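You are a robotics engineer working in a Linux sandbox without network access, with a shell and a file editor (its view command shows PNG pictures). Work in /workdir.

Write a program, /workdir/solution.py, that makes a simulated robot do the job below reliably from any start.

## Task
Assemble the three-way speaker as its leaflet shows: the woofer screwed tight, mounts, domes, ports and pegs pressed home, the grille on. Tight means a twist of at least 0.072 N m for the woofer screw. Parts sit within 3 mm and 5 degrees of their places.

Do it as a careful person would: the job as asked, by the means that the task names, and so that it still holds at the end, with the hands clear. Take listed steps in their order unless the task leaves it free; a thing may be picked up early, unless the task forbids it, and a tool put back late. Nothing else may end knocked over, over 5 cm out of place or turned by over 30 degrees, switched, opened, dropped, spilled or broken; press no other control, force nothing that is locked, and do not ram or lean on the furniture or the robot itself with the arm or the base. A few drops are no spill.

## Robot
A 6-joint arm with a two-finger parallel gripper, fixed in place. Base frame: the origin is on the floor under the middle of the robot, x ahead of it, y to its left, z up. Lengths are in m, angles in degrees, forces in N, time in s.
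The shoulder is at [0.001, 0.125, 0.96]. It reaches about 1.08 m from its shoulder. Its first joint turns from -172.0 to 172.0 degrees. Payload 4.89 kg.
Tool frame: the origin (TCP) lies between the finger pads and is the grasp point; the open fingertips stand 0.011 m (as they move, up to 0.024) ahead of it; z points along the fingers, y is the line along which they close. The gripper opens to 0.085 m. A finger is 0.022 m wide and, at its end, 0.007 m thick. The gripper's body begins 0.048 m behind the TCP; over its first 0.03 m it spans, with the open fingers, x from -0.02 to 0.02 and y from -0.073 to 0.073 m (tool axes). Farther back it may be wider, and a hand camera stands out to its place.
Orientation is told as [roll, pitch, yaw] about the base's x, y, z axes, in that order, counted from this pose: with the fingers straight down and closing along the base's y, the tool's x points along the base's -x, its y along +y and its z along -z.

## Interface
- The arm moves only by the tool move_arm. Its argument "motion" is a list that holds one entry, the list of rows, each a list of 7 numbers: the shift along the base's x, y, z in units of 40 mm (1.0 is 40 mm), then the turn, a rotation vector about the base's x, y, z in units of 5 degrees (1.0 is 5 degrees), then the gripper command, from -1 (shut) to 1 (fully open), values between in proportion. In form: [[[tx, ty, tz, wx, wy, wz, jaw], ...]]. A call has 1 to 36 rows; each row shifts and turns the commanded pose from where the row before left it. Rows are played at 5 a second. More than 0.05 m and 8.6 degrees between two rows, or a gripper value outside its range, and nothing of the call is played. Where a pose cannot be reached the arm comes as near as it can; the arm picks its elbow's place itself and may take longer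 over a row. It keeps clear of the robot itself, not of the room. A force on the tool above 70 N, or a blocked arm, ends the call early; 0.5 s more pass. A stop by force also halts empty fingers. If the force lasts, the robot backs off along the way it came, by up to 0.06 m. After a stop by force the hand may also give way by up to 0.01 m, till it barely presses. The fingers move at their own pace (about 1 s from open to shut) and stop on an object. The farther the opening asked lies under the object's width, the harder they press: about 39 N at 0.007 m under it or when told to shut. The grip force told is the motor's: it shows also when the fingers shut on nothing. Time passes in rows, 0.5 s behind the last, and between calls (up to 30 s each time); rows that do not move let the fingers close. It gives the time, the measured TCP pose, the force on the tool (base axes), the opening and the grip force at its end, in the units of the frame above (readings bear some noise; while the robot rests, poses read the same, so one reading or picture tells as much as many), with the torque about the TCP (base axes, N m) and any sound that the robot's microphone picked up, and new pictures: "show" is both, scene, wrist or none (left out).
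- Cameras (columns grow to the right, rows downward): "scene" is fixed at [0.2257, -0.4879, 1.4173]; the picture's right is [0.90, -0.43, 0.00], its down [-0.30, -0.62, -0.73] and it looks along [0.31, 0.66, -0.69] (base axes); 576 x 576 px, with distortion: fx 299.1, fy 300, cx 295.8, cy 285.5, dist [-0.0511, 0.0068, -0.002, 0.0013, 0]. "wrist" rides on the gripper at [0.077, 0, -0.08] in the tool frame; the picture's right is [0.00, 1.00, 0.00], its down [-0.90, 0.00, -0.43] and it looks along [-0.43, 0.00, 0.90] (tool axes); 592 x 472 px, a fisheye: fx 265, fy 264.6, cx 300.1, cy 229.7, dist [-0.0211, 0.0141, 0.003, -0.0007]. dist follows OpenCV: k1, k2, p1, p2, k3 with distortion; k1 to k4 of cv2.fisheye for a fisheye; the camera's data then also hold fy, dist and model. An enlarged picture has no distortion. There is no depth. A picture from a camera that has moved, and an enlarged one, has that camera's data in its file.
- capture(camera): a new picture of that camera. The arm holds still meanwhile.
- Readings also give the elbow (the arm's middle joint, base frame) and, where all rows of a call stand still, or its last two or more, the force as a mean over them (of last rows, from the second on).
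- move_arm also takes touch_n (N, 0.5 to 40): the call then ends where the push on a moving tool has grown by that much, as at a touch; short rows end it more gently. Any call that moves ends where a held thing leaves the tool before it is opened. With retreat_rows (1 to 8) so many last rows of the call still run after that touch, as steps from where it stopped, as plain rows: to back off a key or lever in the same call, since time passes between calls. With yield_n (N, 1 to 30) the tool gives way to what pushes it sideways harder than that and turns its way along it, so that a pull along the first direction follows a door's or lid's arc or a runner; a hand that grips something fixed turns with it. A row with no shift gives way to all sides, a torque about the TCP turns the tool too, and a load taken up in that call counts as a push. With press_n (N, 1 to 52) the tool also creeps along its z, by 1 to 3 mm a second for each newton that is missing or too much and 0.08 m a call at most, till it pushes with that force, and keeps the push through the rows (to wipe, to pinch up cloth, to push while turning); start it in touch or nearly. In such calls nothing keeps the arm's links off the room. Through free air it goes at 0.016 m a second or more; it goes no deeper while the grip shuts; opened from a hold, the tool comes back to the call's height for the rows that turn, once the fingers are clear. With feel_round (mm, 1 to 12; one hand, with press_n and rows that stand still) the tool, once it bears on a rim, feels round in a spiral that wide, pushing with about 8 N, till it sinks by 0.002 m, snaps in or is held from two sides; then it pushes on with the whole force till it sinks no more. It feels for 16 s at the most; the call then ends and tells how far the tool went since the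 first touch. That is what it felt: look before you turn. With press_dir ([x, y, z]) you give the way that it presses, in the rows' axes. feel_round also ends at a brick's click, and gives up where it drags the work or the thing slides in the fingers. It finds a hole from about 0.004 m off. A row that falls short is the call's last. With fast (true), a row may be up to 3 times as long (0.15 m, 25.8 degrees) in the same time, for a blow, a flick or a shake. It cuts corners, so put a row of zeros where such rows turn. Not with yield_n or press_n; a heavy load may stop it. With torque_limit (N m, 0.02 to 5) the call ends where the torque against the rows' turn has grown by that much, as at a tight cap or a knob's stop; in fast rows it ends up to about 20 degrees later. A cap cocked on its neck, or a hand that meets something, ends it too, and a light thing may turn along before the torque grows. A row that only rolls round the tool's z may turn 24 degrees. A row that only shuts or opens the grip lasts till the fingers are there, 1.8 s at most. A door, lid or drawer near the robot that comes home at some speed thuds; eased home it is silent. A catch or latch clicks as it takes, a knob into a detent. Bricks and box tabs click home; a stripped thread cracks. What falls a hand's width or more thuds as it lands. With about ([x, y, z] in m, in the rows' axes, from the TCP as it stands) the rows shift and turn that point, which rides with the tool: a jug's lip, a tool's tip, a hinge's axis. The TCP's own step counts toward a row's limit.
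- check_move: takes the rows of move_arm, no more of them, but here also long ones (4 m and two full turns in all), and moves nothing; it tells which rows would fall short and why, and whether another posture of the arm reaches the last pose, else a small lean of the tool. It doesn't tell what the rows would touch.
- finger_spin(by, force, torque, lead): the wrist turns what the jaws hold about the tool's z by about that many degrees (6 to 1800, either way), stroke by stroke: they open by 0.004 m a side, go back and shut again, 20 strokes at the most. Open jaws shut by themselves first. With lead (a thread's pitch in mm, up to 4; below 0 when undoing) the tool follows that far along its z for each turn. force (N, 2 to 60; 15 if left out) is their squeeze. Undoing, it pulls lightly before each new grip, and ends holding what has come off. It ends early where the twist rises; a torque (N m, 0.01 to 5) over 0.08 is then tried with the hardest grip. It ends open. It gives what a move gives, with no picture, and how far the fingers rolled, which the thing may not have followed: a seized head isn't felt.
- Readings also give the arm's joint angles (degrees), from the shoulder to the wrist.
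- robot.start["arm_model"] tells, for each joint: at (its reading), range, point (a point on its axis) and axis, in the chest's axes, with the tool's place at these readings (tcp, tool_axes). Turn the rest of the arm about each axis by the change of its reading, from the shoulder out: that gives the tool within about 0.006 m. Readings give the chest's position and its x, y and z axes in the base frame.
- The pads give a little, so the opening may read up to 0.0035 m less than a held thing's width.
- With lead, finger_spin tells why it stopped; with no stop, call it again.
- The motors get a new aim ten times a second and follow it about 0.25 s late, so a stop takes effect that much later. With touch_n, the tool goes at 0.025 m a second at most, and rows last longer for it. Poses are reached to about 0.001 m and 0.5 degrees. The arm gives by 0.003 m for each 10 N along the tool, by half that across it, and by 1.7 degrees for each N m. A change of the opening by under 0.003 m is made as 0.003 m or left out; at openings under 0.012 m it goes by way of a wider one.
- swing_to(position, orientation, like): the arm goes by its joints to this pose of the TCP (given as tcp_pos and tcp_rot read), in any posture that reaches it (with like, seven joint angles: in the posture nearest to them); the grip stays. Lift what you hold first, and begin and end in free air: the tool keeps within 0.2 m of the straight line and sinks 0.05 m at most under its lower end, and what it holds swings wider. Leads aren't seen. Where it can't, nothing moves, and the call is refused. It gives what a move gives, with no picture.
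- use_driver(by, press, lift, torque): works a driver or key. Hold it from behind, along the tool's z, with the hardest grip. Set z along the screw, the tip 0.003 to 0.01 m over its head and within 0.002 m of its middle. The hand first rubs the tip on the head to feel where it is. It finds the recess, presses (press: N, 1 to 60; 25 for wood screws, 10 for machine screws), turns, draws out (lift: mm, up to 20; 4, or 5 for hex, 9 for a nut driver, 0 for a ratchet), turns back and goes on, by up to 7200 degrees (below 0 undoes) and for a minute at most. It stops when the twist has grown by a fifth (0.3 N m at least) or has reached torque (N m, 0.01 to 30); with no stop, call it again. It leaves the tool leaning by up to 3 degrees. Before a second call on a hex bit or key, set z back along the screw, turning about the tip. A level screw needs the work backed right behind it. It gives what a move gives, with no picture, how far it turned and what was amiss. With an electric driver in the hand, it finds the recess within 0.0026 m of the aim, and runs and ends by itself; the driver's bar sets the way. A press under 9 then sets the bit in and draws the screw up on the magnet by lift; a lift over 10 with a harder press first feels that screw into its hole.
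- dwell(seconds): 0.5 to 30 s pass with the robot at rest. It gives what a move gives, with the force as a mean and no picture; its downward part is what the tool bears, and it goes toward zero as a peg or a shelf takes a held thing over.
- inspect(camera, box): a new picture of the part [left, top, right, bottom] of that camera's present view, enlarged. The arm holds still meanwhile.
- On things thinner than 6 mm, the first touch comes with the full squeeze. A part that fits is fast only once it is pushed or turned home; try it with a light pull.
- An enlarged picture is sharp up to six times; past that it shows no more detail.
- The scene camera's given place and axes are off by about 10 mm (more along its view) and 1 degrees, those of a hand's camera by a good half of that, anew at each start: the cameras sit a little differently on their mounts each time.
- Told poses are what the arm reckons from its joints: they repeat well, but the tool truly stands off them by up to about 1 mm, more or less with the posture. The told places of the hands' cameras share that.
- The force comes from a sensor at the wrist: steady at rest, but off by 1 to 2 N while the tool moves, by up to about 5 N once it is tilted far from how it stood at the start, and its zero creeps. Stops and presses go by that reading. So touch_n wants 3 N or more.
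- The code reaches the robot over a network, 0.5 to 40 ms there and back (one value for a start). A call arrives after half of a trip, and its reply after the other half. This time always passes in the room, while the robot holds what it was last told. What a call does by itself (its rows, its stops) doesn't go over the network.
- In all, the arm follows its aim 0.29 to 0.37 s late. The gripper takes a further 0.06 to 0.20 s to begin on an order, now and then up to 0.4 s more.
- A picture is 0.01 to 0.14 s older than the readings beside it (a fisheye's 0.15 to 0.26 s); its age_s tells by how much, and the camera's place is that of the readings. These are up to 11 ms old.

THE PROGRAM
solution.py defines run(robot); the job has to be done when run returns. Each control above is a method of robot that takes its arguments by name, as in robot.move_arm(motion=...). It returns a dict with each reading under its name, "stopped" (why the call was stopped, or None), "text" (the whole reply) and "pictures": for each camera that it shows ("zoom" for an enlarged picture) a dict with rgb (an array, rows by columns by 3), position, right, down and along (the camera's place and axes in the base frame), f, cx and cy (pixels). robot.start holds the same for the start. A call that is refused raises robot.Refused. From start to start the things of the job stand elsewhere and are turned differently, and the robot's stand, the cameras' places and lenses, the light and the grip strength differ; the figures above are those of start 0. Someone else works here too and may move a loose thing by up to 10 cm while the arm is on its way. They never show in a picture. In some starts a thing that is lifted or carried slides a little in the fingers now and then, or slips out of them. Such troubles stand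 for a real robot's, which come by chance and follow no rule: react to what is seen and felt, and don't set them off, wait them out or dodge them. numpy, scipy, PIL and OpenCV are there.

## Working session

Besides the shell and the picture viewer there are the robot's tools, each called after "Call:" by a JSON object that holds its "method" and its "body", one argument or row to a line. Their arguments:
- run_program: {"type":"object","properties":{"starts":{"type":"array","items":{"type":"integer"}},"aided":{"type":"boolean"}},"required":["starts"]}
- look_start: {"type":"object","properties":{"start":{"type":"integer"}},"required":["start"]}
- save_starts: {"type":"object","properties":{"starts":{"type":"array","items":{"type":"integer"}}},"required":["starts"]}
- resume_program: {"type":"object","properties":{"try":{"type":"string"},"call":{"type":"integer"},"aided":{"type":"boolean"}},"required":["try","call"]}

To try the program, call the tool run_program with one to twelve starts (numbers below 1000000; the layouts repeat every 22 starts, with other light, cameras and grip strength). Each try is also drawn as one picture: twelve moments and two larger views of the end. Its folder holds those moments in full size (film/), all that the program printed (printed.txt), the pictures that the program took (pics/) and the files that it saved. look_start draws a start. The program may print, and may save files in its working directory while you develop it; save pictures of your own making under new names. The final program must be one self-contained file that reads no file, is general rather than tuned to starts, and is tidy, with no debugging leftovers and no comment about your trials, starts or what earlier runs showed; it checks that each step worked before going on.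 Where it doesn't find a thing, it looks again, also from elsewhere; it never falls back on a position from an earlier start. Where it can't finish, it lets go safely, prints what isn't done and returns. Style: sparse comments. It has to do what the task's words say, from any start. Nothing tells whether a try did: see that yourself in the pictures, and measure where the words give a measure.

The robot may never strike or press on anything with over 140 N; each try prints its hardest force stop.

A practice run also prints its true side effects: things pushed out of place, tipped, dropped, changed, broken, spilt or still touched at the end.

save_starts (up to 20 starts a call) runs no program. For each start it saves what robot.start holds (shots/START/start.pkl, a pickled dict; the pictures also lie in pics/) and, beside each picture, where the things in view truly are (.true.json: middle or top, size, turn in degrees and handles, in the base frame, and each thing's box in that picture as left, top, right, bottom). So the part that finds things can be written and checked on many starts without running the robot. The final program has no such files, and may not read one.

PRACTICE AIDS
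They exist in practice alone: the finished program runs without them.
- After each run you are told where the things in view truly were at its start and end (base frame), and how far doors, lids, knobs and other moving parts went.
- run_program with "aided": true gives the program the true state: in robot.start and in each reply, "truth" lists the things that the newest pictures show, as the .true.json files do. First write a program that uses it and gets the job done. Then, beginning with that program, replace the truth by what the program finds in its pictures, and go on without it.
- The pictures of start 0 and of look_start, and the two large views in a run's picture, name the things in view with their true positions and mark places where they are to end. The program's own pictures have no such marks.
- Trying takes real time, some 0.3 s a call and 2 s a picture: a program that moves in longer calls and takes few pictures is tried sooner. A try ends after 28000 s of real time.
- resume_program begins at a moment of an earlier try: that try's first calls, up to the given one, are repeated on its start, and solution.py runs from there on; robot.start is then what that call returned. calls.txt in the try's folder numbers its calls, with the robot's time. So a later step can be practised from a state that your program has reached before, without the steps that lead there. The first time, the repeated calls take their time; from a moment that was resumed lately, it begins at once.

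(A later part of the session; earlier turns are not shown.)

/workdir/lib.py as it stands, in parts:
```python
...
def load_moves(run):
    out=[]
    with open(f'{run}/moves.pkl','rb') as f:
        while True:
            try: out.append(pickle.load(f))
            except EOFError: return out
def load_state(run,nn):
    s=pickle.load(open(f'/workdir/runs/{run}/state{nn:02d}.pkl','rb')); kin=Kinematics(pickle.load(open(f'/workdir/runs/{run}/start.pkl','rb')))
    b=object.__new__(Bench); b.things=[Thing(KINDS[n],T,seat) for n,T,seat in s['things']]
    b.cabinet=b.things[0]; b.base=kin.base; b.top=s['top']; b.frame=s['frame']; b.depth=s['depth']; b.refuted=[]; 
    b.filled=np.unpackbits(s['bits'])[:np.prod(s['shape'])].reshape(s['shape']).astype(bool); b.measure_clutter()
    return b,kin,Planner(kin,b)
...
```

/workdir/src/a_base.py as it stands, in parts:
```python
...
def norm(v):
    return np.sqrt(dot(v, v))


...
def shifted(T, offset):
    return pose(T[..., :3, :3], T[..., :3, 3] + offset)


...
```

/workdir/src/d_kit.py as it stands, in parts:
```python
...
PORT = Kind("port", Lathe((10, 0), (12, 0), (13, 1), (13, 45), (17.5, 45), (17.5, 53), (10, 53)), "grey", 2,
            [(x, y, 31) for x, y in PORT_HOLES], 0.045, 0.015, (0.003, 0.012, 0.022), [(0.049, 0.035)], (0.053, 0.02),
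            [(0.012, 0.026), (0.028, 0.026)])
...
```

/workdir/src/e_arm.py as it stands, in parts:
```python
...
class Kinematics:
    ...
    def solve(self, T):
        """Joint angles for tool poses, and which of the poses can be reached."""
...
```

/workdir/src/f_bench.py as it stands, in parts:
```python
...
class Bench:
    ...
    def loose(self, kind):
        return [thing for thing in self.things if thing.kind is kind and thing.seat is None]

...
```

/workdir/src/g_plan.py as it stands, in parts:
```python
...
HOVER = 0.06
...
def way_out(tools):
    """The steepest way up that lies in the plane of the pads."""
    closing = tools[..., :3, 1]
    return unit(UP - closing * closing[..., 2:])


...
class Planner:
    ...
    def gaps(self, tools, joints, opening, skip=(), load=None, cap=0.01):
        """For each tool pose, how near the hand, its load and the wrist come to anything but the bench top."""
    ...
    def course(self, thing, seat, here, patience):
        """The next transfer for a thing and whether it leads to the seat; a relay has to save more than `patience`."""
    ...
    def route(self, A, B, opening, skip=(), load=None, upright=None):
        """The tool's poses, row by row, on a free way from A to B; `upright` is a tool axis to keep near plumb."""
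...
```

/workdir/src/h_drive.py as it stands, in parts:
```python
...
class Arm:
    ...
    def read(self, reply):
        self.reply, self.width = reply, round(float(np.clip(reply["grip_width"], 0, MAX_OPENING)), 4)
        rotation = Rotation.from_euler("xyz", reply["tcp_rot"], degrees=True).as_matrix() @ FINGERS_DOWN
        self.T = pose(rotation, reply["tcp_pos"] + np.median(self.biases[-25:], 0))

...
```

```bash
cd /workdir && cat src/g_plan.py
```

```text
# ---------------------------------------------------------------- planning

HOVER = 0.06
STEEPEST = 68 * DEGREE
SPINS = np.arange(24) * 15 * DEGREE
# Spots on the pads, in mm from their side and from their tip, and the cost of so small a bite.
BITES = {11: 0, 7: 0.08, 4.5: 0.25, 3.7: 0.4, 3: 0.55, 2.4: 0.9}
USUAL_SPOTS = [(11, bite) for bite in (11, 7, 4.5, 3.7, 3)] + [(bite, bite) for bite in (7, 4.5, 3)]
ALL_SPOTS = list(product((11, 7, 4.5, 3, 2.4), (7, 4.5, 3.7, 3, 2.4)))


@dataclass(eq=False)
class Grasp:
    G: np.ndarray               # the tool's pose in the thing's frame
    width: float
    opening: float
    cost: float


def pad_on(point, rotation, opening, across=0.0, depth=0.0):
    """The tool pose that has a spot of the pads, counted from the middle of their tips, at this point."""
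    return pose(rotation, point - rotation @ vec(across, 0, fingertip(opening) - depth))


def tilted(angle):
    """The hand leaning by this angle; its camera is on the lower side where the angle is positive."""
    return turn(vec(0, -angle, 0)) @ FINGERS_DOWN


def lowest_point(tool, opening):
    points, radii = hand_balls(opening)
    return (apply(tool, points)[..., 2] - radii).min(-1)


def way_out(tools):
    """The steepest way up that lies in the plane of the pads."""
    closing = tools[..., :3, 1]
    return unit(UP - closing * closing[..., 2:])


def symmetries(shape):
    return spun(np.arange(shape.symmetry) * 2 * math.pi / shape.symmetry if shape.symmetry else SPINS)


def endwise_holds(kind):
    """(point, width, rotation, cost, contacts) for taking a lying part by its two ends, also somewhat askew."""
    shape = kind.shape
    for side, skew, tilt in product((90, -90), (0, 9, -9, 17, -17, 26, -26), np.arange(-7, 8) * 7.5):
        rotation = kind.rests[0][:3, :3].T @ turn(UP * (side + skew) * DEGREE) @ tilted(tilt * DEGREE)
        closing = rotation[:, 1]
        low, high = (sign * (shape.profile @ (norm(closing[:2]), sign * closing[2])).max() / 1000 for sign in (-1, 1))
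        point = shape.middle + closing * ((low + high) / 2 - shape.middle @ closing)
        ends = shape.middle + np.outer((-1, 1), kind.rests[0][0, :3] * shape.height / 2)
        yield point, round(float(high - low), 4), rotation, 0.4 + 0.02 * abs(skew), ends


@cache
def grasps(kind, awkward=False):
    """Grasps that suit the fitting of a part, or awkward ones that will do to fetch it out of a corner."""
    shape, turned = kind.shape, isinstance(kind.shape, Lathe)
    tilts = np.arange(-21, 22) * 7.5 * DEGREE if turned else np.arange(-7, 8) * 6 * DEGREE
    twirls = SPINS[:6] if shape.symmetry == 4 else [0.0]
    grips = [*kind.grips, *kind.spare_grips] if awkward else kind.grips
    holds = [(UP * height, width, turn(UP * twirl) @ tilted(tilt), 0.3 * (tilt < -0.2), [UP * height])
             for (height, width), tilt, twirl in product(grips, tilts, twirls)]
    if awkward and turned and shape.height > shape.width:
        holds += endwise_holds(kind)
    spots = sorted({(side * (11 - edge), depth, BITES[edge] + BITES[depth])
                    for (edge, depth), side in product(ALL_SPOTS if awkward else USUAL_SPOTS, (1, -1))})
    found = []
    for (point, width, rotation, cost, contacts), (slack, slack_cost) in product(holds, ((0.011, 0), (0.005, 0.7))):
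        opening = round(width + slack, 4)
        Gs = np.array([pad_on(point, rotation, width, across / 1000, depth / 1000) for across, depth, _ in spots])
        shut, spread = ((shape.distance(apply(Gs, points)) - radii).min(1)
                        for points, radii in map(hand_balls, (width, opening)))
        x, _, z = np.moveaxis(apply(inverse(Gs), contacts), -1, 0)
        bite = np.minimum(PAD_WIDTH / 2 - np.abs(x), fingertip(width) - z).min(1)
        found += [Grasp(G, width, opening, cost + slack_cost + spot[2])
                  for G, spot, free in zip(Gs, spots, (spread > 0.0012) & (shut > -0.0008) & (bite > 0.001)) if free]
    return found


def blindness(grasp):
    """The cost of a grasp with which the camera sees the part's hole too nearly edge on."""
    eye = (grasp.G @ CAMERA_MOUNT)[:3, 3]
    return 3 * ramp(angle_between(eye, UP), 66 * DEGREE, 86 * DEGREE)


class Planner:
    def __init__(self, kinematics, bench):
        self.kinematics, self.bench = kinematics, bench
        self.spurned = []       # grasps with which the present step has gone wrong

    def gaps(self, tools, joints, opening, skip=(), load=None, cap=0.01):
        """For each tool pose, how near the hand, its load and the wrist come to anything but the bench top."""
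        points, radii = hand_balls(opening)
        if load is not None:
            points, radii = np.vstack([points, load]), np.r_[radii, np.zeros(len(load))]
        points = np.concatenate([apply(tools, points), self.kinematics.balls(joints)], 1)
        radii = np.r_[radii, self.kinematics.BALL_RADII]
        return self.bench.clearance(points, radii, skip, cap), (points[..., 2] - radii).min(1) - self.bench.top

    def prices(self, tools, openings, skip=(), touching=False, rise=HOVER):
        """The cost of working at each tool pose with the fingers at these openings; infinite where it can't be."""
        shape, tools = tools.shape[:-2], tools.reshape(-1, 4, 4)
        costs = np.full(len(tools), np.inf)
        lean = angle_between(tools[:, :3, 2], -UP)
        joints, ok = self.kinematics.solve(tools)
        raised, reachable = self.kinematics.solve(shifted(tools, rise * way_out(tools)))
        ok &= (lean < STEEPEST) & reachable
        floor = -0.0003 if touching else 0.001
        ok[ok] = lowest_point(tools[ok], min(openings)) > self.bench.top + floor
        costs[ok] = (0.5 * (lean / (45 * DEGREE)) ** 2 + 0.6 * ramp(joints[:, 2], 35 * DEGREE, 14 * DEGREE)
                     + 2 * np.abs(tools[:, 2, 1]))[ok]
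        for opening in sorted(openings, reverse=True):
            for part in np.array_split(np.flatnonzero(ok), ok.sum() // 1500 + 1) if ok.any() else ():
                around, above = self.gaps(tools[part], joints[part], opening, skip, cap=0.006)
                ok[part] = (around > 0.0004) & (above > floor)
                costs[part] += (0.6 * ramp(around, 0.006, 0.0004) + 0.6 * ramp(around, 0.0018, 0.0004)
                                + 0.2 * ramp(above, 0.003, 0.001) * (not touching))
        if ok.any():
            wrists = self.kinematics.balls(np.array([joints[ok], (joints + raised)[ok] / 2, raised[ok]]))
            room = self.bench.clearance(wrists, self.kinematics.BALL_RADII, skip, cap=0.012).min(0)
            costs[ok] += np.where(room > 0.0004, 1.5 * ramp(room, 0.012, 0.0004), np.inf)
        return np.where(ok, costs, np.inf).reshape(shape)

    def table(self, options, poses, thing, rise=HOVER):
        """Prices for each of these grasps with the thing at each of these poses."""
        costs = np.full((len(options), len(poses)), np.inf)
        for openings in {(grasp.width, grasp.opening) for grasp in options}:
            rows = [k for k, grasp in enumerate(options) if (grasp.width, grasp.opening) == openings]
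            tools = poses @ np.array([options[k].G for k in rows])[:, None]
            costs[rows] = self.prices(tools, openings, [thing], thing.kind is SCREW, rise)
        return costs

    def effort(self, A, tools):
        travel = np.abs(self.kinematics.solve(tools)[0] - self.kinematics.solve(A)[0])
        return 0.08 * travel.max(-1) + 0.02 * travel.sum(-1)

    def picks(self, thing, here, awkward=False):
        """(grasp, cost, the thing's pose as the grasp has it) for every way of taking a thing, cheapest first."""
        options, T = grasps(thing.kind, awkward), thing.T
        if thing.lying:
            T = pose(axes(T[:3, 2], -UP), T[:3, 3])
        poses = T @ symmetries(thing.kind.shape)
        costs = self.table(options, poses, thing) + self.effort(here, poses @ np.array([g.G for g in options])[:, None])
        for failure in self.spurned:
            costs[[abs(g.width - failure.width) < 0.002 and gap(g.G, failure.G)[1] < 0.2 for g in options]] += 0.5
        found = [(grasp, row.min() + grasp.cost, poses[row.argmin()]) for grasp, row in zip(options, costs)]
        return sorted((entry for entry in found if np.isfinite(entry[1])), key=second)

    def seatings(self, kind, seat):
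        """The poses in which a part may be let go over its seat, and the cost of each."""
        cabinet = self.bench.cabinet.T
        poses = [cabinet @ pose(position=seat + UP * rise) @ symmetries(kind.shape) for rise in kind.release]
        return np.concatenate(poses), np.repeat(0.8 * np.arange(len(poses)), len(poses[0]))

    def transfer(self, thing, picks, targets, target_costs):
        """The cheapest (pick, cost, target) that takes a thing to one of the target poses, or None."""
        best = None
        for first in range(0, len(picks), 40):
            batch = picks[first:first + 40]
            if best and batch[0][1] > best[1]:
                break
            costs = self.table([pick[0] for pick in batch], targets, thing, thing.kind.travel + 0.02) + target_costs
            for (grasp, cost, start), row in zip(batch, costs):
                if np.isfinite(row.min()):
                    row = row + cost + self.effort(start @ grasp.G, targets @ grasp.G)
                    if not best or row.min() < best[1]:
                        best = (grasp, cost, start), row.min(), targets[row.argmin()]
        return best

    def parking(self, thing, count=6):
        """Free places on the bench, within easy reach and not far from the thing."""
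        bench, radius = self.bench, thing.kind.shape.radius
        spots = bench.spots(0.02, radius + 0.02)
        room = bench.clearance(spots[:, None] + UP * 0.012, radius, [thing], cap=0.08)
        costs = (-25 * room + 2 * norm(spots - thing.centre) + 3 * norm(spots - bench.cabinet.centre)
                 + 4 * np.abs(norm(level(spots - bench.base)) - 0.66))
        costs[(room < 0.012) | (norm(level(spots - thing.centre)) < 0.03)] = np.inf
        while count and np.isfinite(costs.min()):
            spot, count = spots[costs.argmin()], count - 1
            costs[norm(spots - spot) < 0.07] = np.inf
            yield spot

    def restings(self, kind, spot):
        """Poses in which a part can be put down at a spot, its top toward the robot first."""
        toward = azimuth(self.bench.base - spot)
        for rest in kind.rests[:1 if kind.rests[0][2, 2] < 0.7 else 2]:
            rest = shifted(rest, -level(apply(rest, kind.shape.middle)))
            for yaw in (0, 45, -45, 90, -90) if kind.shape.symmetry or rest[2, 2] < 0.7 else (0,):
                yield spun(toward + yaw * DEGREE, spot + UP * 0.0005) @ rest

    def direct(self, thing, seat, here):
        picks = [(grasp, cost + blindness(grasp), T) for grasp, cost, T in self.picks(thing, here)]
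        return self.transfer(thing, sorted(picks, key=second), *self.seatings(thing.kind, seat))

    def relay(self, thing, picks, seat=None):
        """A transfer to a free place; with a seat, its cost includes that of going on from there to the seat."""
        plans, before = [], thing.T
        slants, costs = vec(*(angle_between(pick[0].G[:3, 2], UP) for pick in picks)), vec(*map(second, picks))
        for spot in self.parking(thing) if picks else ():
            for T in self.restings(thing.kind, spot + UP * 0.004 * (thing.kind is SCREW and before[2, 2] < -0.7)):
                poses, leans = T @ symmetries(thing.kind.shape), np.abs(slants - angle_between(T[:3, 2], -UP))
                apt = np.sort(np.argsort(costs + 9 * ramp(leans, 45 * DEGREE, 90 * DEGREE))[:40])
                plan = self.transfer(thing, [picks[k] for k in apt], poses, np.zeros(len(poses)))
                if plan and seat is None:
                    return plan
                if plan:
                    thing.T = T
                    onward, thing.T = self.direct(thing, seat, plan[2] @ plan[0][0].G), before
                    plans += [(plan[0], 0.5 * plan[1] + onward[1], plan[2])] if onward else []
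            if len(plans) > 3:
                break
        return min(plans, key=second, default=None)

    def course(self, thing, seat, here, patience):
        """The next transfer for a thing and whether it leads to the seat; a relay has to save more than `patience`."""
        plan = self.direct(thing, seat, here)
        if plan and plan[1] < 2.5 + patience:
            return plan, True
        picks = self.picks(thing, here)
        if not picks or picks[0][1] > 1.5:
            picks = self.picks(thing, here, awkward=True)
        relay = self.relay(thing, picks, seat)
        return (plan, True) if plan and (not relay or plan[1] < relay[1] + patience) else (relay, False)

    def shove(self, thing, here):
        """The tool poses between which the shut fingers push a thing out into the open."""
        bench, options = self.bench, []
        G = np.array([pad_on(np.zeros(3), tilted(tilt * DEGREE), 0.0, across / 1000)
                      for tilt, across in product((0, 12, -12, 20, -20, 30, -30), (0, 4, -4, 7, -7))])
        heights = bench.top + 0.0012 - lowest_point(G, 0.0)
        G = shifted(G, UP * heights[:, None])[heights < min(thing.centre[2], bench.top + 0.007) - 0.0005]
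        for yaw, length in product(np.arange(120) * 3 * DEGREE, (0.025, 0.045, 0.065)):
            way = heading(yaw + math.pi / 2)
            track = thing.skin + way * np.linspace(0.005, length, 6)[:, None, None]
            room = bench.clearance(track, 0.0, [thing], cap=0.025)
            if room.min() > -0.0005 and bench.holds(track[-1], 0.02).all():
                rear = ((thing.centre - thing.skin) @ way).max() + 0.014
                stops = level(thing.centre) + way * np.linspace(-rear - 0.005, length - rear, 4)[:, None]
                tools = spun(yaw, stops)[:, None] @ G
                costs = self.prices(tools, [0.0], [thing]).max(0) + self.effort(here, tools[0]) - 200 * room[-1]
                costs += 10 * length + 20 * max(norm(level(stops[-1] - bench.base)) - 0.85, 0)
                options.append((tools[[0, -1], costs.argmin()], costs.min()))
        options = sorted((option for option in options if np.isfinite(option[1])), key=second)
        if not options:
            raise Trouble(f"the {thing.kind.name} cannot be got at")
        return next((tools for tools, _ in options[:60:4] if self.frees(thing, tools)), options[0][0])

    def frees(self, thing, tools):
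        """Whether a thing can be taken once it has been pushed from one tool pose to the other."""
        before, push = thing.T, (tools[1] - tools[0])[:3, 3]
        thing.T = shifted(before, push - 0.005 * unit(push))
        picks, thing.T = self.picks(thing, tools[1], awkward=True), before
        return bool(picks) and picks[0][1] < 2.2

    def viewpoint(self, target, distance, here, opening, skip=(), load=None, unlike=()):
        """A tool pose from which the camera has a clear view of the target, unlike that from some other places."""
        rays = np.array([UP * math.cos(tilt) + heading(bearing) * math.sin(tilt)
                         for tilt, bearing in product(vec(8, 22, 36, 50) * DEGREE, SPINS[::2])])
        sight = target + rays[:, None] * np.linspace(0.03, distance, 14)[:, None]
        costs = 1.5 * angle_between(rays, UP) + 3 * (self.bench.clearance(sight, 0.004, skip) < 0)
        for eye in unlike:
            costs += 2.5 * ramp(angle_between(rays, eye - target), 35 * DEGREE, 15 * DEGREE)
        farther = vec(0, 0.05, 0.12)[:, None, None]
        cameras = pose(axes(-rays[:, None], heading(SPINS[::2])), (target + rays * (distance + farther))[:, :, None])
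        tools = (cameras @ inverse(CAMERA_MOUNT)).reshape(-1, 4, 4)
        joints, ok = self.kinematics.solve(tools)
        ok[ok] = np.minimum(*self.gaps(tools[ok], joints[ok], opening, skip, load, cap=0.03)) > 0.02
        costs = np.broadcast_to(costs[:, None] + 15 * farther, cameras.shape[:3]).ravel()
        costs = np.where(ok, costs + 2 * self.effort(here, tools), np.inf)
        if not ok.any():
            raise Trouble("no place to look from")
        return tools[costs.argmin()]

    def route(self, A, B, opening, skip=(), load=None, upright=None):
        """The tool's poses, row by row, on a free way from A to B; `upright` is a tool axis to keep near plumb."""
        def raised(T, height, pull):
            return shifted(T, UP * max(height - T[2, 3], 0) + pull * unit(level(self.bench.base - T[:3, 3])))

        def least_gaps(tools):
            return np.minimum(*self.gaps(tools, self.kinematics.solve(tools)[0], opening, skip, load, cap=0.035))

        def roomier(T):
            options = shifted(T, 0.04 * unit(heading(SPINS[::2]) + UP * vec(0.2, 1)[:, None, None]).reshape(-1, 3))
            return options[np.where(self.kinematics.solve(options)[1], least_gaps(options), -1).argmax()]

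        def ways():
            heights = self.bench.top + vec(0.1, 0.14, 0.18, 0.23, 0.29, 0.36, 0.44)
            yield A, B
            for h in heights:
                yield A, raised(A, h, 0), raised(B, h, 0), B
            for pull, h in product((0.06, 0.14, 0.25), heights):
                yield (A, raised(A, min(h, A[2, 3] + 0.04), 0), raised(A, h, pull), raised(B, h, pull),
                       raised(B, min(h, B[2, 3] + 0.04), 0), B)
            for (C, D), pull, h in product([(roomier(A), roomier(B))], (0, 0.14), heights):
                yield A, C, raised(C, h, pull), raised(D, h, pull), D, B

        ends, judged = least_gaps(np.array([A, B])), []
        for way in ways():
            path = self.kinematics.path(way)
            gaps = least_gaps(path)
            away = [norm(path[:, :3, 3] - T[:3, 3]) + 0.1 * gap(path, T)[1] for T in (A, B)]
            near_ends = np.minimum(*(end - 0.3 * abs(end) - 0.001 + 0.2 * run for end, run in zip(ends, away)))
            margin = np.where(gaps >= near_ends, 0.03, gaps).min()
            if upright is not None and angle_between(path[:, :3, :3] @ upright, UP).max() > 25 * DEGREE:
                margin = min(margin, 0.006)
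            if margin > 0.022:
                return path
            judged.append((path, margin))
        path, margin = max(judged, key=second)
        if margin < min(0.003, ends.min() - 0.003):
            raise Trouble("no free way")
        return path

    def bearing(self, frames, opening, here, skip=(), frame_costs=0.0):
        """The tool pose in which the fingertips bear on the origin of one of these level frames."""
        G = np.array([pad_on(np.zeros(3), tilted(tilt), opening, np.sign(tilt) * PAD_WIDTH / 2)
                      for tilt in vec(0, 12, -12, 22, -22, 32, -32, 42, -42) * DEGREE])
        tools = frames @ G[:, None]
        costs = (self.prices(shifted(tools, UP * 0.003), [opening], skip, rise=0.035) + self.effort(here, tools)
                 + 3 * angle_between(tools[..., :3, 2], -UP) + frame_costs)
        if not np.isfinite(costs.min()):
            raise Trouble("the fingertips cannot be brought to bear")
        return tools.reshape(-1, 4, 4)[costs.argmin()]

    def stroke(self, screw, foot, opening):
        """The tool pose, fingertips at a screw's foot, from which it turns the farthest clockwise, and how far."""
        yaws, options = -np.arange(48) * 7.5 * DEGREE, []
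        for tilt in vec(0, 6, -6, 10, -10, 14, -14, 19, -19, 24, -24) * DEGREE:
            G = pad_on(np.zeros(3), tilted(tilt), opening, np.sign(tilt) * (PAD_WIDTH / 2 - 0.0025))
            tools = spun(yaws, foot - UP * lowest_point(G, opening)) @ G
            free = np.isfinite(self.prices(shifted(tools, UP * 0.0025), [opening], [screw], rise=0.025))
            runs = [np.argmin(np.r_[np.roll(free, -first), False]) for first in range(len(free))]
            sweep = (max(runs) - 1) * 7.5 * DEGREE
            options.append(((tools[np.argmax(runs)], sweep), min(sweep, 2.0) - 2.5 * abs(tilt) - 9 * (sweep < 0.5)))
        (tool, sweep), _ = max(options, key=second)
        if sweep < 0.5:
            raise Trouble("the screw cannot be reached to turn it")
        return tool, sweep
```

```bash
cd /workdir && ls runs/044_start24 | grep -v '^f' | head -40; cat dbg.py; cat lib.py; cat resume.py; cat drop.py; cat stress.py
```

```text
calls.txt
log.txt
moves.pkl
pics
printed.txt
solution.py
start.pkl
state07.pkl
state08.pkl
state09.pkl
state10.pkl
state11.pkl
state12.pkl
state13.pkl
state14.pkl
state15.pkl
state16.pkl
state17.pkl
state18.pkl
state19.pkl
import pickle,time,math
import numpy as np, cv2
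np.set_printoptions(precision=2,suppress=True,linewidth=200)
class Debug:
    "Development log; the build leaves every line that calls it out of the final program."
    def __init__(s): s.g=None; s.job=None; s.n=0; s.t0=time.time(); s.log=None; s.calls=0; s.quiet=True; s.pics=[]; s.later=0
    def __call__(s,*a):
        if s.quiet: return
        t=s.job.arm.reply['time'] if s.job else 0
        s.log.write(f'{t:6.1f} {time.time()-s.t0:5.0f} '+' '.join(f'{x:.4g}' if isinstance(x,float) else str(x) for x in a)+'\n'); s.log.flush()
    def detail(s,*a): s('   cand',*[(np.round(x*1000) if isinstance(x,np.ndarray) else float(x) if not isinstance(x,str) else x) for x in a])
    def begin(s,job):
        s.job=job; s.quiet=False; s.log=open('log.txt','w'); s.g=job.survey.__globals__
        if 'arm_model' in job.arm.robot.start: pickle.dump(job.arm.robot.start,open('start.pkl','wb'))
    def later_look(s,job,thing):
        if thing.kind.name=='peg': s('peg after snap'); job.sight(thing)
    def keep(s,picture,arm): pass
    def move(s,arm,chain,guards):
        if s.quiet: return
        r=arm.reply
        with open('moves.pkl','ab') as f: pickle.dump(dict(t=r['time'],chain=chain,T=arm.T,stop=r['stopped'],guards=guards,F=r['ft_force'],M=r['moment'],q=r['joint angles'],w=r['grip_width']),f)
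        if r['stopped'] or r.get('heard') or any('reach' in k for k in r): s('   move',guards,'|',(r['stopped'] or '').split(';')[0].replace('the force on the tool changed by as much as was asked','touch'),'|',r.get('heard') or '',*[k for k in r if 'reach' in k],'F',r['ft_force'],'err',(arm.T-chain[-1])[:3,3]*1000)
    def fit(s,what,thing,T,q,views,*more,shape=None):
        if s.quiet: return
        g=s.g; s.n+=1; sh=shape or thing.kind.shape
        s(f'   #{s.n}',what,thing.kind.name,'q',round(float(q),2),'d',(g['apply'](T,sh.middle)-thing.centre)*1000,'rot',np.degrees(g['rotvec_of'](T[:3,:3]@thing.T[:3,:3].T)),*more)
        ims=[]
        for v in views:
            im=v.rgb[...,::-1].copy(); im[v.clear==0]//=2
            P,_=sh.outline(g['apply'](g['inverse'](T),v.eye))
            for u in v.project(g['apply'](T,P)): cv2.circle(im,(int(u[0]*8),int(u[1]*8)),8,(255,0,255),-1,cv2.LINE_AA,3)
            ims.append(cv2.resize(im,None,fx=592/im.shape[0],fy=592/im.shape[0]))
        im=np.hstack(ims); cv2.putText(im,f'{s.n} {what} {thing.kind.name} {q:.2f}',(4,22),0,.7,(0,0,255),2); cv2.imwrite(f'f{s.n:03d}.jpg',im)
        pickle.dump(dict(what=what,kind=thing.kind.name,T0=thing.T,T=T,q=q,tool=s.job.arm.T,width=s.job.arm.width,lens=(views[0].lens.tint,views[0].lens.correction,views[0].lens.gain),
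            things=[(t.kind.name,t.T,t.seat is not None) for t in s.job.bench.things if t is not thing],
            views=[(cv2.imencode('.png',v.rgb)[1],v.told,v.focal,v.centre,v.fisheye,np.packbits(v.clear)) for v in views]),open(f'f{s.n:03d}.pkl','wb')) if what!='register' or q<.7 else None
    def plan(s,plan):
        g=s.g; (grasp,c,start),total,end=plan; lean=lambda T:round(math.degrees(g['angle_between']((T@grasp.G)[:3,2],-g['UP'])))
        R=grasp.G[:3,:3]; spot=R.T@(np.array([0,0,0.])-grasp.G[:3,3])
        return f"cost {c:.2f}/{total:.2f} grasp {grasp.cost:.2f} w {grasp.width*1000:.0f}/{grasp.opening*1000:.0f} lean {lean(start)}>{lean(end)} r {np.hypot(start[0,3]-.06,start[1,3]):.2f}>{np.hypot(end[0,3]-.06,end[1,3]):.2f} z {end[2,3]*1000:.1f}"
    def checkpoint(s,job,steps):
        b=job.bench
        pickle.dump(dict(things=[(t.kind.name,t.T,t.seat) for t in b.things],frame=b.frame,depth=b.depth,top=b.top,bits=np.packbits(b.filled),shape=b.filled.shape,
            lens=(job.arm.lens.tint,job.arm.lens.correction,job.arm.lens.gain),mount=job.arm.lens.mount,biases=job.arm.biases,opening=job.arm.opening,left=len(steps)+s.later,time=job.arm.reply['time']),open(f'state{len(steps)+s.later:02d}.pkl','wb'))
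        import resource; s('checkpoint',len(steps)+s.later,'cpu',round(time.process_time()),'MB',resource.getrusage(0).ru_maxrss//1024)
DEBUG=Debug()
import glob,pickle,time,sys
from dbg import DEBUG
for _f in sorted(glob.glob('/workdir/src/[a-w]_*.py')): exec(compile(open(_f).read(),_f,'exec'))
np.set_printoptions(precision=4,suppress=True,linewidth=200)
NAMES={'cabinet':'three-way cabinet','woofer':'square woofer','grille':'slatted grille','midrange dome':'dome midrange','tweeter dome':'dome tweeter','port':'bass port','peg':'grille peg','screw':'woofer screw'}
def L(s,n): return pickle.load(open(f'/workdir/data/{s}/{n}.pkl','rb'))
def draw(view,things,scale=1):
    im=cv2.resize(view.rgb[...,::-1].copy(),None,fx=scale,fy=scale,interpolation=cv2.INTER_CUBIC)
    for t in things:
        P,_=t.kind.shape.outline(apply(inverse(t.T),view.eye))
        for u in (view.project(apply(t.T,P))+.5)*scale-.5: cv2.circle(im,(int(u[0]*8),int(u[1]*8)),6,(255,0,255),-1,cv2.LINE_AA,3)
    return im
def tile(ims,cols,size=None,out='/workdir/v/a.png'):
    if size: ims=[cv2.resize(i,None,fx=size/max(i.shape[:2]),fy=size/max(i.shape[:2]),interpolation=cv2.INTER_AREA) for i in ims]
    H=max(i.shape[0] for i in ims);W=max(i.shape[1] for i in ims)
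    ims=[cv2.copyMakeBorder(i,0,H-i.shape[0],0,W-i.shape[1],0) for i in ims]
    while len(ims)%cols: ims.append(np.zeros_like(ims[0]))
    cv2.imwrite(out,np.vstack([np.hstack(ims[i:i+cols]) for i in range(0,len(ims),cols)]))
def load_views(s):
    recs=L(s,'recs'); E,g,C=L(s,'cal2'); lens=Lens(mat_tint([p for p in recs if p['tag']=='calwide']),E,g)
    V={}
    for p in recs[2:]:
        v=View(p,lens); hide_hand(v,.085); V.setdefault(p['tag'],[]).append(v)
    return V,C
KINDS={k.name:k for k in PARTS+BLOCKS+[CABINET]}
def load_bench(s):
    things,frame,depth,bits,shape=L(s,'bench'); kin=Kinematics(L(s,'start'))
    b=Bench.__new__(Bench); b.things=[Thing(KINDS[n],T) for n,T in things]; b.cabinet=b.things[0]; b.base=kin.base; b.top=b.cabinet.T[2,3]
    b.frame,b.depth=frame,depth; b.filled=np.unpackbits(bits)[:np.prod(shape)].reshape(shape).astype(bool)
    back=b.ORIGIN[1]+np.arange(shape[1])*b.CELL>depth
    b.filled&=ndimage.binary_dilation(ndimage.binary_opening(b.filled[...,1:3].all(-1),np.ones((2,2))))[...,None]|back[None,:,None]; b.measure_clutter()
    return b,kin
def load_fit(run,n,scale=1):
    d=pickle.load(open(f'{run}/f{n:03d}.pkl','rb')); lens=Lens(*d['lens']); views=[]
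    for png,told,focal,centre,fisheye,clear in d['views']:
        rgb=cv2.imdecode(png,1); clear=np.unpackbits(clear)[:rgb.shape[0]*rgb.shape[1]].reshape(rgb.shape[:2])
        if scale!=1: rgb=cv2.resize(rgb,None,fx=scale,fy=scale,interpolation=cv2.INTER_AREA); clear=cv2.resize(clear,rgb.shape[1::-1],interpolation=cv2.INTER_NEAREST)
        v=View.__new__(View); v.rgb,v.lens,v.told,v.focal,v.centre,v.fisheye,v.clear,v.colours=rgb,lens,told,focal*scale,(centre+.5)*scale-.5,fisheye,clear,{}
        views.append(v)
    b=Bench.__new__(Bench); b.things=[Thing(KINDS[k],T,np.zeros(3) if s else None) for k,T,s in d['things']]; b.cabinet=b.things[0]; b.top=b.cabinet.T[2,3]
    t=Thing(KINDS[d['kind']],d['T0']); b.things.append(t)
    return d,b,t,views
def load_moves(run):
    out=[]
    with open(f'{run}/moves.pkl','rb') as f:
        while True:
            try: out.append(pickle.load(f))
            except EOFError: return out
def load_state(run,nn):
    s=pickle.load(open(f'/workdir/runs/{run}/state{nn:02d}.pkl','rb')); kin=Kinematics(pickle.load(open(f'/workdir/runs/{run}/start.pkl','rb')))
    b=object.__new__(Bench); b.things=[Thing(KINDS[n],T,seat) for n,T,seat in s['things']]
    b.cabinet=b.things[0]; b.base=kin.base; b.top=s['top']; b.frame=s['frame']; b.depth=s['depth']; b.refuted=[]; 
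    b.filled=np.unpackbits(s['bits'])[:np.prod(s['shape'])].reshape(s['shape']).astype(bool); b.measure_clutter()
    return b,kin,Planner(kin,b)
def load_pics(run,t0,t1,lens,width=0.085):
    import json
    from PIL import Image
    calls=[l.split() for l in open(f'/workdir/runs/{run}/calls.txt') if l[0].isdigit()]
    times=[float(c[1]) for c in calls if c[3] in ('capture','inspect')]
    files=sorted(glob.glob(f'/workdir/runs/{run}/pics/*.json'),key=lambda f:int(f.split('/')[-1].split('_')[0]))[2:]
    out=[]
    for f,t in zip(files,times):
        if t0<=t<=t1:
            d=json.load(open(f)); d['rgb']=np.array(Image.open(f[:-4]+'png').convert('RGB')); v=View(d,lens); hide_hand(v,width); v.time=t; v.name=f.split('/')[-1]; out.append(v)
    return out
def pic(run,name,lens,width=0.085):
    import json
    from PIL import Image
    f=glob.glob(f'/workdir/runs/{run}/pics/{name:03d}_*.json')[0]
    d=json.load(open(f)); d['rgb']=np.array(Image.open(f[:-4]+'png').convert('RGB')); v=View(d,lens); hide_hand(v,width); v.name=name; return v
def resurvey(run,first,last):
    "bench and lens from the survey pictures first..last of a run"
    import os
    cache=f'/workdir/runs/{run}/resurvey.pkl'
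    names=[int(f.split('/')[-1][:3]) for f in sorted(glob.glob(f'/workdir/runs/{run}/pics/*.json'))]
    lens=Lens((0.19,0.16)); views=[pic(run,n,lens) for n in names if first<=n<=last]
    wides=[v for v in views if v.fisheye is not None]; lens.tint=mat_tint([{'rgb':v.rgb} for v in wides[:6]])
    if os.path.exists(cache): T,lens.correction,lens.gain=pickle.load(open(cache,'rb'))
    else:
        T=cabinet_poses(wides[0])[0][0]; T=calibrate(views[:12],CABINET.shape,T,0.012); T=calibrate(views,CABINET.shape,T,0.003,0.72)
        pickle.dump((T,lens.correction,lens.gain),open(cache,'wb'))
    b=Bench(Thing(CABINET,T),vec(.06,0,.96),wides); b.detect([GRILLE,*BLOCKS],views)
    return b,lens,views
def clutter_from(b,run,nn):
    s,_,_=load_state(run,nn); b.frame,b.depth,b.filled,b.field,b.base=s.frame,s.depth,s.filled,s.field,s.base
"resume.py RUN NN [steps to do]: builds solution.py so that it goes on from that checkpoint; prints the call number."
import sys,pickle,os,subprocess,re
run,nn=sys.argv[1],int(sys.argv[2]); todo=sys.argv[3] if len(sys.argv)>3 else ':'
exp='/workdir/'+sys.argv[4] if len(sys.argv)>4 else '/none'
d=f'/workdir/runs/{run}'; S=run.split('start')[1]
st=f'{d}/start.pkl' if os.path.exists(f'{d}/start.pkl') else f'/workdir/shots/{S}/start.pkl'
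state=pickle.load(open(f'{d}/state{nn:02d}.pkl','rb'))
open('/tmp/shim.py','w').write(f'''

def run(robot):
    import pickle,os
    class Proxy:
        start=pickle.load(open({st!r},'rb'))
        def __getattr__(s,k): return getattr(robot,k)
    job=Job(Proxy()); steps=job.steps(); arm=job.arm
    s=pickle.load(open('{d}/state{nn:02d}.pkl','rb'))
    arm.lens.tint,arm.lens.correction,arm.lens.gain=s['lens']; arm.biases=s['biases']; arm.lens.mount=s.get('mount',CAMERA_MOUNT); arm.opening=s['opening']
    arm.read(robot.dwell(seconds=0.5)); arm.aim=arm.T
    kinds={{k.name:k for k in [CABINET,*BLOCKS,*PARTS]}}
    b=object.__new__(Bench); b.things=[]
    for name,T,seat in s['things']:
        if seat is not None: seat=min((x[3] for x in steps if x[2].name==name),key=lambda x:norm(x-seat))
        b.things.append(Thing(kinds[name],T,seat))
    b.cabinet=b.things[0]; b.base=arm.kinematics.base; b.top=s['top']; b.frame=s['frame']; b.depth=s['depth']
    
    b.filled=np.unpackbits(s['bits'])[:np.prod(s['shape'])].reshape(s['shape']).astype(bool); b.measure_clutter()
    job.bench=b; job.planner=Planner(arm.kinematics,b)
    DEBUG.begin(job)
    if os.path.exists({exp!r}): exec(open({exp!r}).read(),dict(globals(),job=job,arm=arm,bench=b,robot=robot)); return
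    job.work(steps[-s['left']:], slice(*[int(x) if x else None for x in {todo!r}.split(':')]))
''')
subprocess.run(['python3','build.py','/tmp/shim.py'])
t=open('solution.py').read()
t=t.replace("def work(self, steps):","def work(self, steps, part=slice(None)):\n        later=steps[part.stop:] if part.stop else []; steps=steps[part]; DEBUG.later=len(later)")
open('solution.py','w').write(t)
print([l.strip() for l in open(f'{d}/calls.txt') if re.match(r'\d+ [\d.]+ s',l) and abs(float(l.split()[1])-state['time'])<0.11], state['time'])
"drop.py RUN NN STEPS f1,f2,...: resume with the held thing let go at these shares of successive carries"
import sys,subprocess
run,nn,part,fr=sys.argv[1:5]
subprocess.run(['python3','resume.py',run,nn,part])
open('solution.py','a').write(f'''

_todo=[{fr}]
def _travel(self,B,opening=None):
    arm=self.arm
    if self.held and _todo and gap(arm.T,B)[0]>0.08 and norm(level(B[:3,3]-self.bench.cabinet.centre))<0.17:
        upright = self.G[2, :3] if self.held.kind.shape.symmetry else None
        path=self.planner.route(arm.T,B,round(arm.width,3),*self.cargo(),upright); f=_todo.pop(0)
        k=int(round(f*(len(path)-1)))
        chain=np.array([arm.aim,*path[:k+2]]); turns=rotvec_of(chain[1:,:3,:3]@np.swapaxes(chain[:-1,:3,:3],1,2))
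        jaws=np.full(len(turns),-1.0); jaws[max(k-1,0):]=2*(self.grasp.width+0.012)/MAX_OPENING-1
        rows=np.column_stack([np.diff(chain[:,:3,3],axis=0)/0.04,turns/(5*DEGREE),jaws])
        for i in range(0,len(rows),36): arm.read(arm.robot.move_arm(motion=[rows[i:i+36].round(5).tolist()]))
        DEBUG("DROPPED",self.held.kind.name,f,k,len(path),arm.T[:3,3],apply(inverse(self.bench.cabinet.T),arm.T[:3,3]),arm.reply.get("heard"))
        arm.aim=arm.T; arm.move([arm.aim]*2); arm.move([arm.aim])
        raise Trouble("the held thing left the tool (rehearsal)")
    _old(self,B,opening)
_old,Job.travel=Job.travel,_travel
''')


_rng=[None]; _left=[7]; _P={'woofer':0.5,'grille':0.6,'screw':0.25,'peg':0.2,'port':0.3}; _last=[None]
def _travel(self,B,opening=None):
    arm=self.arm
    if _rng[0] is None: _rng[0]=np.random.default_rng(int(abs(self.bench.cabinet.T[0,3])*1e7))
    if self.held and _left[0] and gap(arm.T,B)[0]>0.08 and norm(level(B[:3,3]-self.bench.cabinet.centre))<0.17:
        if _rng[0].random()<_P.get(self.held.kind.name,0.35)*(0.4 if _last[0] is self.held.kind else 1):
            _left[0]-=1; _last[0]=self.held.kind
            upright = self.G[2, :3] if self.held.kind.shape.symmetry else None
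            path=self.planner.route(arm.T,B,round(arm.width,3),*self.cargo(),upright); f=_rng[0].uniform(0,0.85)
            k=int(round(min(f,1)*(len(path)-1))); path=np.array([*path,*[path[-1]]*4])
            chain=np.array([arm.aim,*path[:k+4]]); turns=rotvec_of(chain[1:,:3,:3]@np.swapaxes(chain[:-1,:3,:3],1,2))
            jaws=np.full(len(turns),-1.0); jaws[max(k-1,0):]=2*(self.grasp.width+0.012)/MAX_OPENING-1
            rows=np.column_stack([np.diff(chain[:,:3,3],axis=0)/0.04,turns/(5*DEGREE),jaws])
            for i in range(0,len(rows),36): arm.read(arm.robot.move_arm(motion=[rows[i:i+36].round(5).tolist()]))
            DEBUG("DROPPED",self.held.kind.name,f,k,len(path),arm.T[:3,3],apply(inverse(self.bench.cabinet.T),arm.T[:3,3]),arm.reply.get("heard"))
            arm.aim=arm.T; arm.move([arm.aim]*2); arm.move([arm.aim])
            raise Trouble(f"rehearsed drop of {self.held.kind.name}")
    _old(self,B,opening)
_old,Job.travel=Job.travel,_travel
```

```bash
cd /workdir && export OMP_NUM_THREADS=1 OPENBLAS_NUM_THREADS=1 && cat > t77.py <<'E'
from lib import *
run='044_start24'
M=load_moves('runs/'+run)
b,kin,pl=load_state(run,7)
for m in M[-4:]:
    print(m['t'],m['stop'],m['guards'],'q',m['q'],'F',m['F'])
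    J,ok=kin.solve(m['chain'])
    for T,j,o in zip(m['chain'],J,ok): print('   ',T[:3,3],np.degrees(j).round(1),o)
    print('  reached',m['T'][:3,3],np.degrees(kin.solve(m['T'])[0]))
E
python3 t77.py; tail -5 runs/044_start24/calls.txt
```

```text
1317.9 stopped in row 3: the held thing left the tool; the commanded pose is now the measured one {} q [12.6, 49.8, 0.0, 61.7, 111.6, 90.1, 87.2] F [0.6, -1.1, -0.8]
    [0.8014 0.3034 0.8331] [ 12.7  50.7  62.6 113.5  90.1  87.3] True
    [0.8014 0.3034 0.8681] [ 12.7  48.7  60.8 109.7  90.1  87.3] True
    [0.8014 0.3034 0.8681] [ 12.7  48.7  60.8 109.7  90.1  87.3] True
    [0.8014 0.3034 0.8681] [ 12.7  48.7  60.8 109.7  90.1  87.3] True
  reached [0.8017 0.3034 0.848 ] [ 12.6512  49.886   61.6902 111.681   90.0951  87.2511]
1319.2 None {} q [12.6, 48.7, 0.0, 60.6, 109.5, 90.1, 87.2] F [0.6, -0.8, -0.5]
    [0.8017 0.3034 0.848 ] [ 12.7  49.9  61.7 111.7  90.1  87.3] True
    [0.8014 0.3034 0.8681] [ 12.7  48.7  60.8 109.7  90.1  87.3] True
    [0.8014 0.3034 0.8681] [ 12.7  48.7  60.8 109.7  90.1  87.3] True
    [0.8014 0.3034 0.8681] [ 12.7  48.7  60.8 109.7  90.1  87.3] True
  reached [0.8014 0.3031 0.8684] [ 12.6347  48.73    60.6775 109.5122  90.0951  87.2346]
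1327.1 None {} q [-58.2, -59.7, 0.0, 144.3, 64.8, 62.6, 94.6] F [1.9, 0.1, 0.3]
    [0.8014 0.3033 0.8682] [ 12.6  48.7  60.8 109.6  90.1  87.2] True
    [0.765  0.2831 0.8741] [ 11.7  42.7  70.9 113.7  90.1  86.3] True
    [0.7273 0.2651 0.8769] [ 10.9  37.2  80.2 117.5  90.1  85.5] True
    [0.6887 0.2488 0.8774] [ 10.2  32.1  88.8 121.   90.1  84.8] True
    [0.6494 0.2341 0.876 ] [  9.5  27.3  96.8 124.2  90.1  84.1] True
    [0.6098 0.2207 0.873 ] [  8.8  22.8 104.5 127.4  90.1  83.4] True
    [0.57   0.2085 0.8684] [  8.2  18.5 111.8 130.3  90.1  82.8] True
    [0.57   0.2085 0.8684] [  8.2  18.5 111.8 130.3  90.1  82.8] True
    [0.5542 0.1741 0.8933] [  3.7  13.2 113.9 125.9  88.3  83.6] True
    [0.5333 0.1416 0.917 ] [ -1.    7.6 116.2 121.3  86.3  84.4] True
    [0.5073 0.1121 0.9393] [ -6.    1.7 118.7 116.3  84.2  85.3] True
    [0.4762 0.0867 0.9596] [-11.5  -4.8 121.4 110.9  82.   86.2] True
    [0.4409 0.067  0.9771] [-17.4 -11.8 124.3 105.   79.5  87.3] True
    [0.4061 0.0555 0.9897] [-23.3 -18.8 127.2  99.1  77.1  88.3] True
    [0.3739 0.0514 0.9975] [-29.2 -25.7 130.1  93.3  74.7  89.3] True
    [0.3458 0.0534 1.0009] [-35.  -32.6 132.9  87.6  72.3  90.3] False
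    [0.3229 0.0601 1.0001] [-40.8 -39.4 135.8  81.8  69.9  91.4] False
    [0.306  0.0698 0.9953] [-46.6 -46.2 138.6  76.1  67.5  92.4] False
    [0.2956 0.0808 0.9871] [-52.3 -53.  141.4  70.4  65.1  93.4] False
    [0.2915 0.0914 0.9758] [-58.1 -59.7 144.2  64.8  62.8  94.4] False
    [0.2933 0.1    0.9619] [-63.7 -66.4 147.   59.2  60.4  95.4] False
    [0.3004 0.105  0.9459] [-69.4 -73.1 149.8  53.6  58.1  96.3] False
    [0.3115 0.1053 0.9283] [-75.  -79.8 152.5  48.   55.8  97.3] False
    [0.3254 0.0999 0.9095] [-80.6 -86.4 155.3  42.5  53.5  98.3] False
    [0.3407 0.0882 0.8901] [-86.2 -93.  158.   36.9  51.2  99.3] False
    [0.3407 0.0882 0.8901] [-86.2 -93.  158.   36.9  51.2  99.3] False
    [0.3268 0.0616 0.9111] [-77.9 -77.7 155.9  58.4  54.8 107.8] False
    [0.3306 0.0214 0.9265] [-69.1 -61.6 153.6  81.   58.5 116.8] False
    [ 0.3519 -0.0167  0.9322] [-61.4 -47.4 151.7 100.9  61.9 124.7] False
    [ 0.3844 -0.0463  0.93  ] [-54.4 -34.6 149.9 118.8  64.9 131.8] False
    [ 0.4233 -0.0653  0.9213] [-48.  -22.8 148.3 135.4  67.6 138.4] False
    [ 0.4645 -0.073   0.9075] [-41.9 -11.7 146.7 151.   70.3 144.6] True
    [ 0.5046 -0.0694  0.8894] [-36.1  -1.  145.2 166.   72.8 150.5] True
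    [ 0.5406 -0.0553  0.868 ] [-30.5   9.3 143.8 180.5  75.2 156.3] True
    [ 0.5697 -0.0321  0.8443] [-25.   19.3 142.4 194.5  77.5 161.9] True
    [ 0.5897 -0.0016  0.8193] [-19.7  29.1 141.1 208.3  79.8 167.3] True
    [ 0.5897 -0.0016  0.8193] [-19.7  29.1 141.1 208.3  79.8 167.3] True
  reached [0.2919 0.0922 0.9748] [-58.1704 -59.9289 144.4172  64.7262  62.5584  94.6074]
1330.9 None {} q [-6.3, 10.2, 0.0, 103.8, 132.2, 62.1, 117.7] F [1.4, 0.0, -0.3]
    [0.2919 0.0922 0.9748] [-58.2 -59.9 144.4  64.7  62.6  94.6] False
    [0.3153 0.073  1.0052] [-51.8 -51.3 139.4  73.   62.5  97.4] False
    [0.347  0.0574 1.0297] [-45.8 -43.2 134.8  80.7  62.5 100.1] False
    [0.3845 0.0476 1.0483] [-40.2 -35.7 130.4  88.   62.5 102.6] False
    [0.4254 0.0445 1.0614] [-35.  -28.6 126.3  94.8  62.4 104.9] True
    [0.4675 0.0481 1.0695] [-30.1 -22.  122.5 101.1  62.4 107. ] True
    [0.5092 0.0581 1.0732] [-25.6 -15.9 118.9 107.   62.4 109.1] True
    [0.5493 0.0739 1.0733] [-21.3 -10.1 115.6 112.6  62.4 111. ] True
    [0.5867 0.0949 1.0701] [-17.2  -4.6 112.4 117.8  62.3 112.8] True
    [0.621  0.1202 1.0641] [-13.3   0.6 109.4 122.8  62.3 114.5] True
    [0.6517 0.1492 1.0557] [ -9.7   5.6 106.5 127.6  62.3 116.1] True
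    [0.6786 0.1813 1.0453] [ -6.2  10.3 103.8 132.2  62.3 117.7] True
    [0.6786 0.1813 1.0453] [ -6.2  10.3 103.8 132.2  62.3 117.7] True
    [0.6786 0.1813 1.0453] [ -6.2  10.3 103.8 132.2  62.3 117.7] True
    [0.6786 0.1813 1.0453] [ -6.2  10.3 103.8 132.2  62.3 117.7] True
    [0.6786 0.1813 1.0453] [ -6.2  10.3 103.8 132.2  62.3 117.7] True
  reached [0.6782 0.1808 1.0458] [ -6.2744  10.205  103.9856 132.3686  62.095  117.7529]
616 1317.1 s move_arm
617 1317.9 s move_arm
618 1319.2 s move_arm
619 1327.1 s move_arm
620 1330.9 s move_arm
```

```bash
cd /workdir && export OMP_NUM_THREADS=1 OPENBLAS_NUM_THREADS=1 && cat > t77.py <<'E'
from lib import *
import inspect
run='044_start24'
M=load_moves('runs/'+run)
b,kin,pl=load_state(run,7)
A=M[-2]['chain'][0]; B=M[-2]['chain'][-1]
for t in b.things: print(t.kind.name,t.centre,t.seat is not None)
print(np.degrees(kin.solve(B)[0]))
src=open('src/g_plan.py').read().replace("            if margin > 0.022:","            print(len(way),way[1][2,3].round(3),len(path),round(margin,4),kin.solve(path)[1].all(),gaps.round(3)[-8:],ends)\n            if margin > 0.022:")
exec(src)
pl=Planner(kin,b)
port=[t for t in b.loose(PORT)]
seat=np.array(PORT.seats[0])/1000
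th=min(port,key=lambda t:norm(t.centre-B[:3,3]))
plan,direct=pl.course(th,seat,A,0.6)
g,_,T=plan[0]
B=shifted(T@g.G,HOVER*way_out(T@g.G)); print(B[:3,3],np.degrees(kin.solve(B)[0]))
pl.route(A,B,0.0259)
E
python3 t77.py
```

```text
cabinet [0.7315 0.2319 0.7578] False
grille [0.4758 0.4726 0.7243] False
peg block [0.394  0.303  0.7293] False
screw block [0.3862 0.3154 0.7293] False
tweeter mount [0.8017 0.3036 0.7868] True
midrange mount [0.7479 0.2493 0.7813] True
port [ 0.6252 -0.0037  0.7348] False
port [0.5504 0.0764 0.7348] False
peg [0.3936 0.2463 0.7262] False
tweeter dome [0.8019 0.3034 0.7978] True
peg [0.3868 0.482  0.7263] False
peg [0.5415 0.258  0.7262] False
peg [0.249  0.3254 0.7262] False
screw [0.6357 0.1867 0.7933] True
screw [0.6876 0.2398 0.7935] True
woofer [0.6879 0.188  0.7861] True
screw [0.6883 0.135  0.7926] True
screw [0.7404 0.1881 0.7929] True
midrange dome [0.7486 0.2491 0.7928] True
[-19.6704  29.1151 141.0715 208.2517  79.8317 167.296 ]
[ 0.5897 -0.0016  0.8069] [-19.6704  31.736  140.9286 210.7297  79.8317 167.296 ]
2 0.807 17 -0.0156 True [-0.011 -0.001  0.02   0.018  0.022  0.028  0.028  0.028] [0.0165 0.0283]
4 0.868 19 -0.0099 True [0.02  0.031 0.034 0.035 0.035 0.028 0.028 0.028] [0.0165 0.0283]
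4 0.868 20 0.0113 True [0.035 0.035 0.035 0.035 0.035 0.028 0.028 0.028] [0.0165 0.0283]
4 0.899 23 0.0165 True [0.035 0.035 0.035 0.035 0.035 0.028 0.028 0.028] [0.0165 0.0283]
4 0.949 25 0.0158 True [0.035 0.035 0.035 0.035 0.035 0.028 0.028 0.028] [0.0165 0.0283]
4 1.009 28 0.0136 True [0.035 0.035 0.035 0.035 0.035 0.028 0.028 0.028] [0.0165 0.0283]
4 1.079 31 0.0102 True [0.035 0.035 0.035 0.035 0.035 0.028 0.028 0.028] [0.0165 0.0283]
4 1.159 33 0.0039 False [0.035 0.035 0.035 0.035 0.035 0.028 0.028 0.028] [0.0165 0.0283]
6 0.868 25 -0.0201 True [0.035 0.035 0.035 0.035 0.035 0.028 0.028 0.028] [0.0165 0.0283]
6 0.868 25 0.0057 True [0.035 0.035 0.035 0.035 0.035 0.028 0.028 0.028] [0.0165 0.0283]
6 0.899 27 0.0165 True [0.035 0.035 0.035 0.035 0.035 0.028 0.028 0.028] [0.0165 0.0283]
6 0.908 28 0.017 True [0.035 0.035 0.035 0.035 0.035 0.028 0.028 0.028] [0.0165 0.0283]
6 0.908 30 0.017 True [0.035 0.035 0.035 0.035 0.035 0.028 0.028 0.028] [0.0165 0.0283]
6 0.908 33 0.017 True [0.035 0.035 0.035 0.035 0.035 0.028 0.028 0.028] [0.0165 0.0283]
6 0.908 37 0.017 True [0.035 0.035 0.035 0.035 0.035 0.028 0.028 0.028] [0.0165 0.0283]
6 0.868 28 -0.0227 False [0.035 0.035 0.035 0.035 0.035 0.028 0.028 0.028] [0.0165 0.0283]
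6 0.868 28 0.0145 False [0.035 0.035 0.035 0.035 0.035 0.028 0.028 0.028] [0.0165 0.0283]
6 0.899 31 0.0165 False [0.035 0.035 0.035 0.035 0.035 0.028 0.028 0.028] [0.0165 0.0283]
6 0.908 31 0.017 False [0.035 0.035 0.035 0.035 0.035 0.028 0.028 0.028] [0.0165 0.0283]
6 0.908 32 0.017 False [0.035 0.035 0.035 0.035 0.035 0.028 0.028 0.028] [0.0165 0.0283]
6 0.908 35 0.017 False [0.035 0.035 0.035 0.035 0.035 0.028 0.028 0.028] [0.0165 0.0283]
6 0.908 39 0.017 False [0.035 0.035 0.035 0.035 0.035 0.028 0.028 0.028] [0.0165 0.0283]
6 0.868 39 0.03 False [0.035 0.035 0.035 0.035 0.035 0.028 0.028 0.028] [0.0165 0.0283]
```

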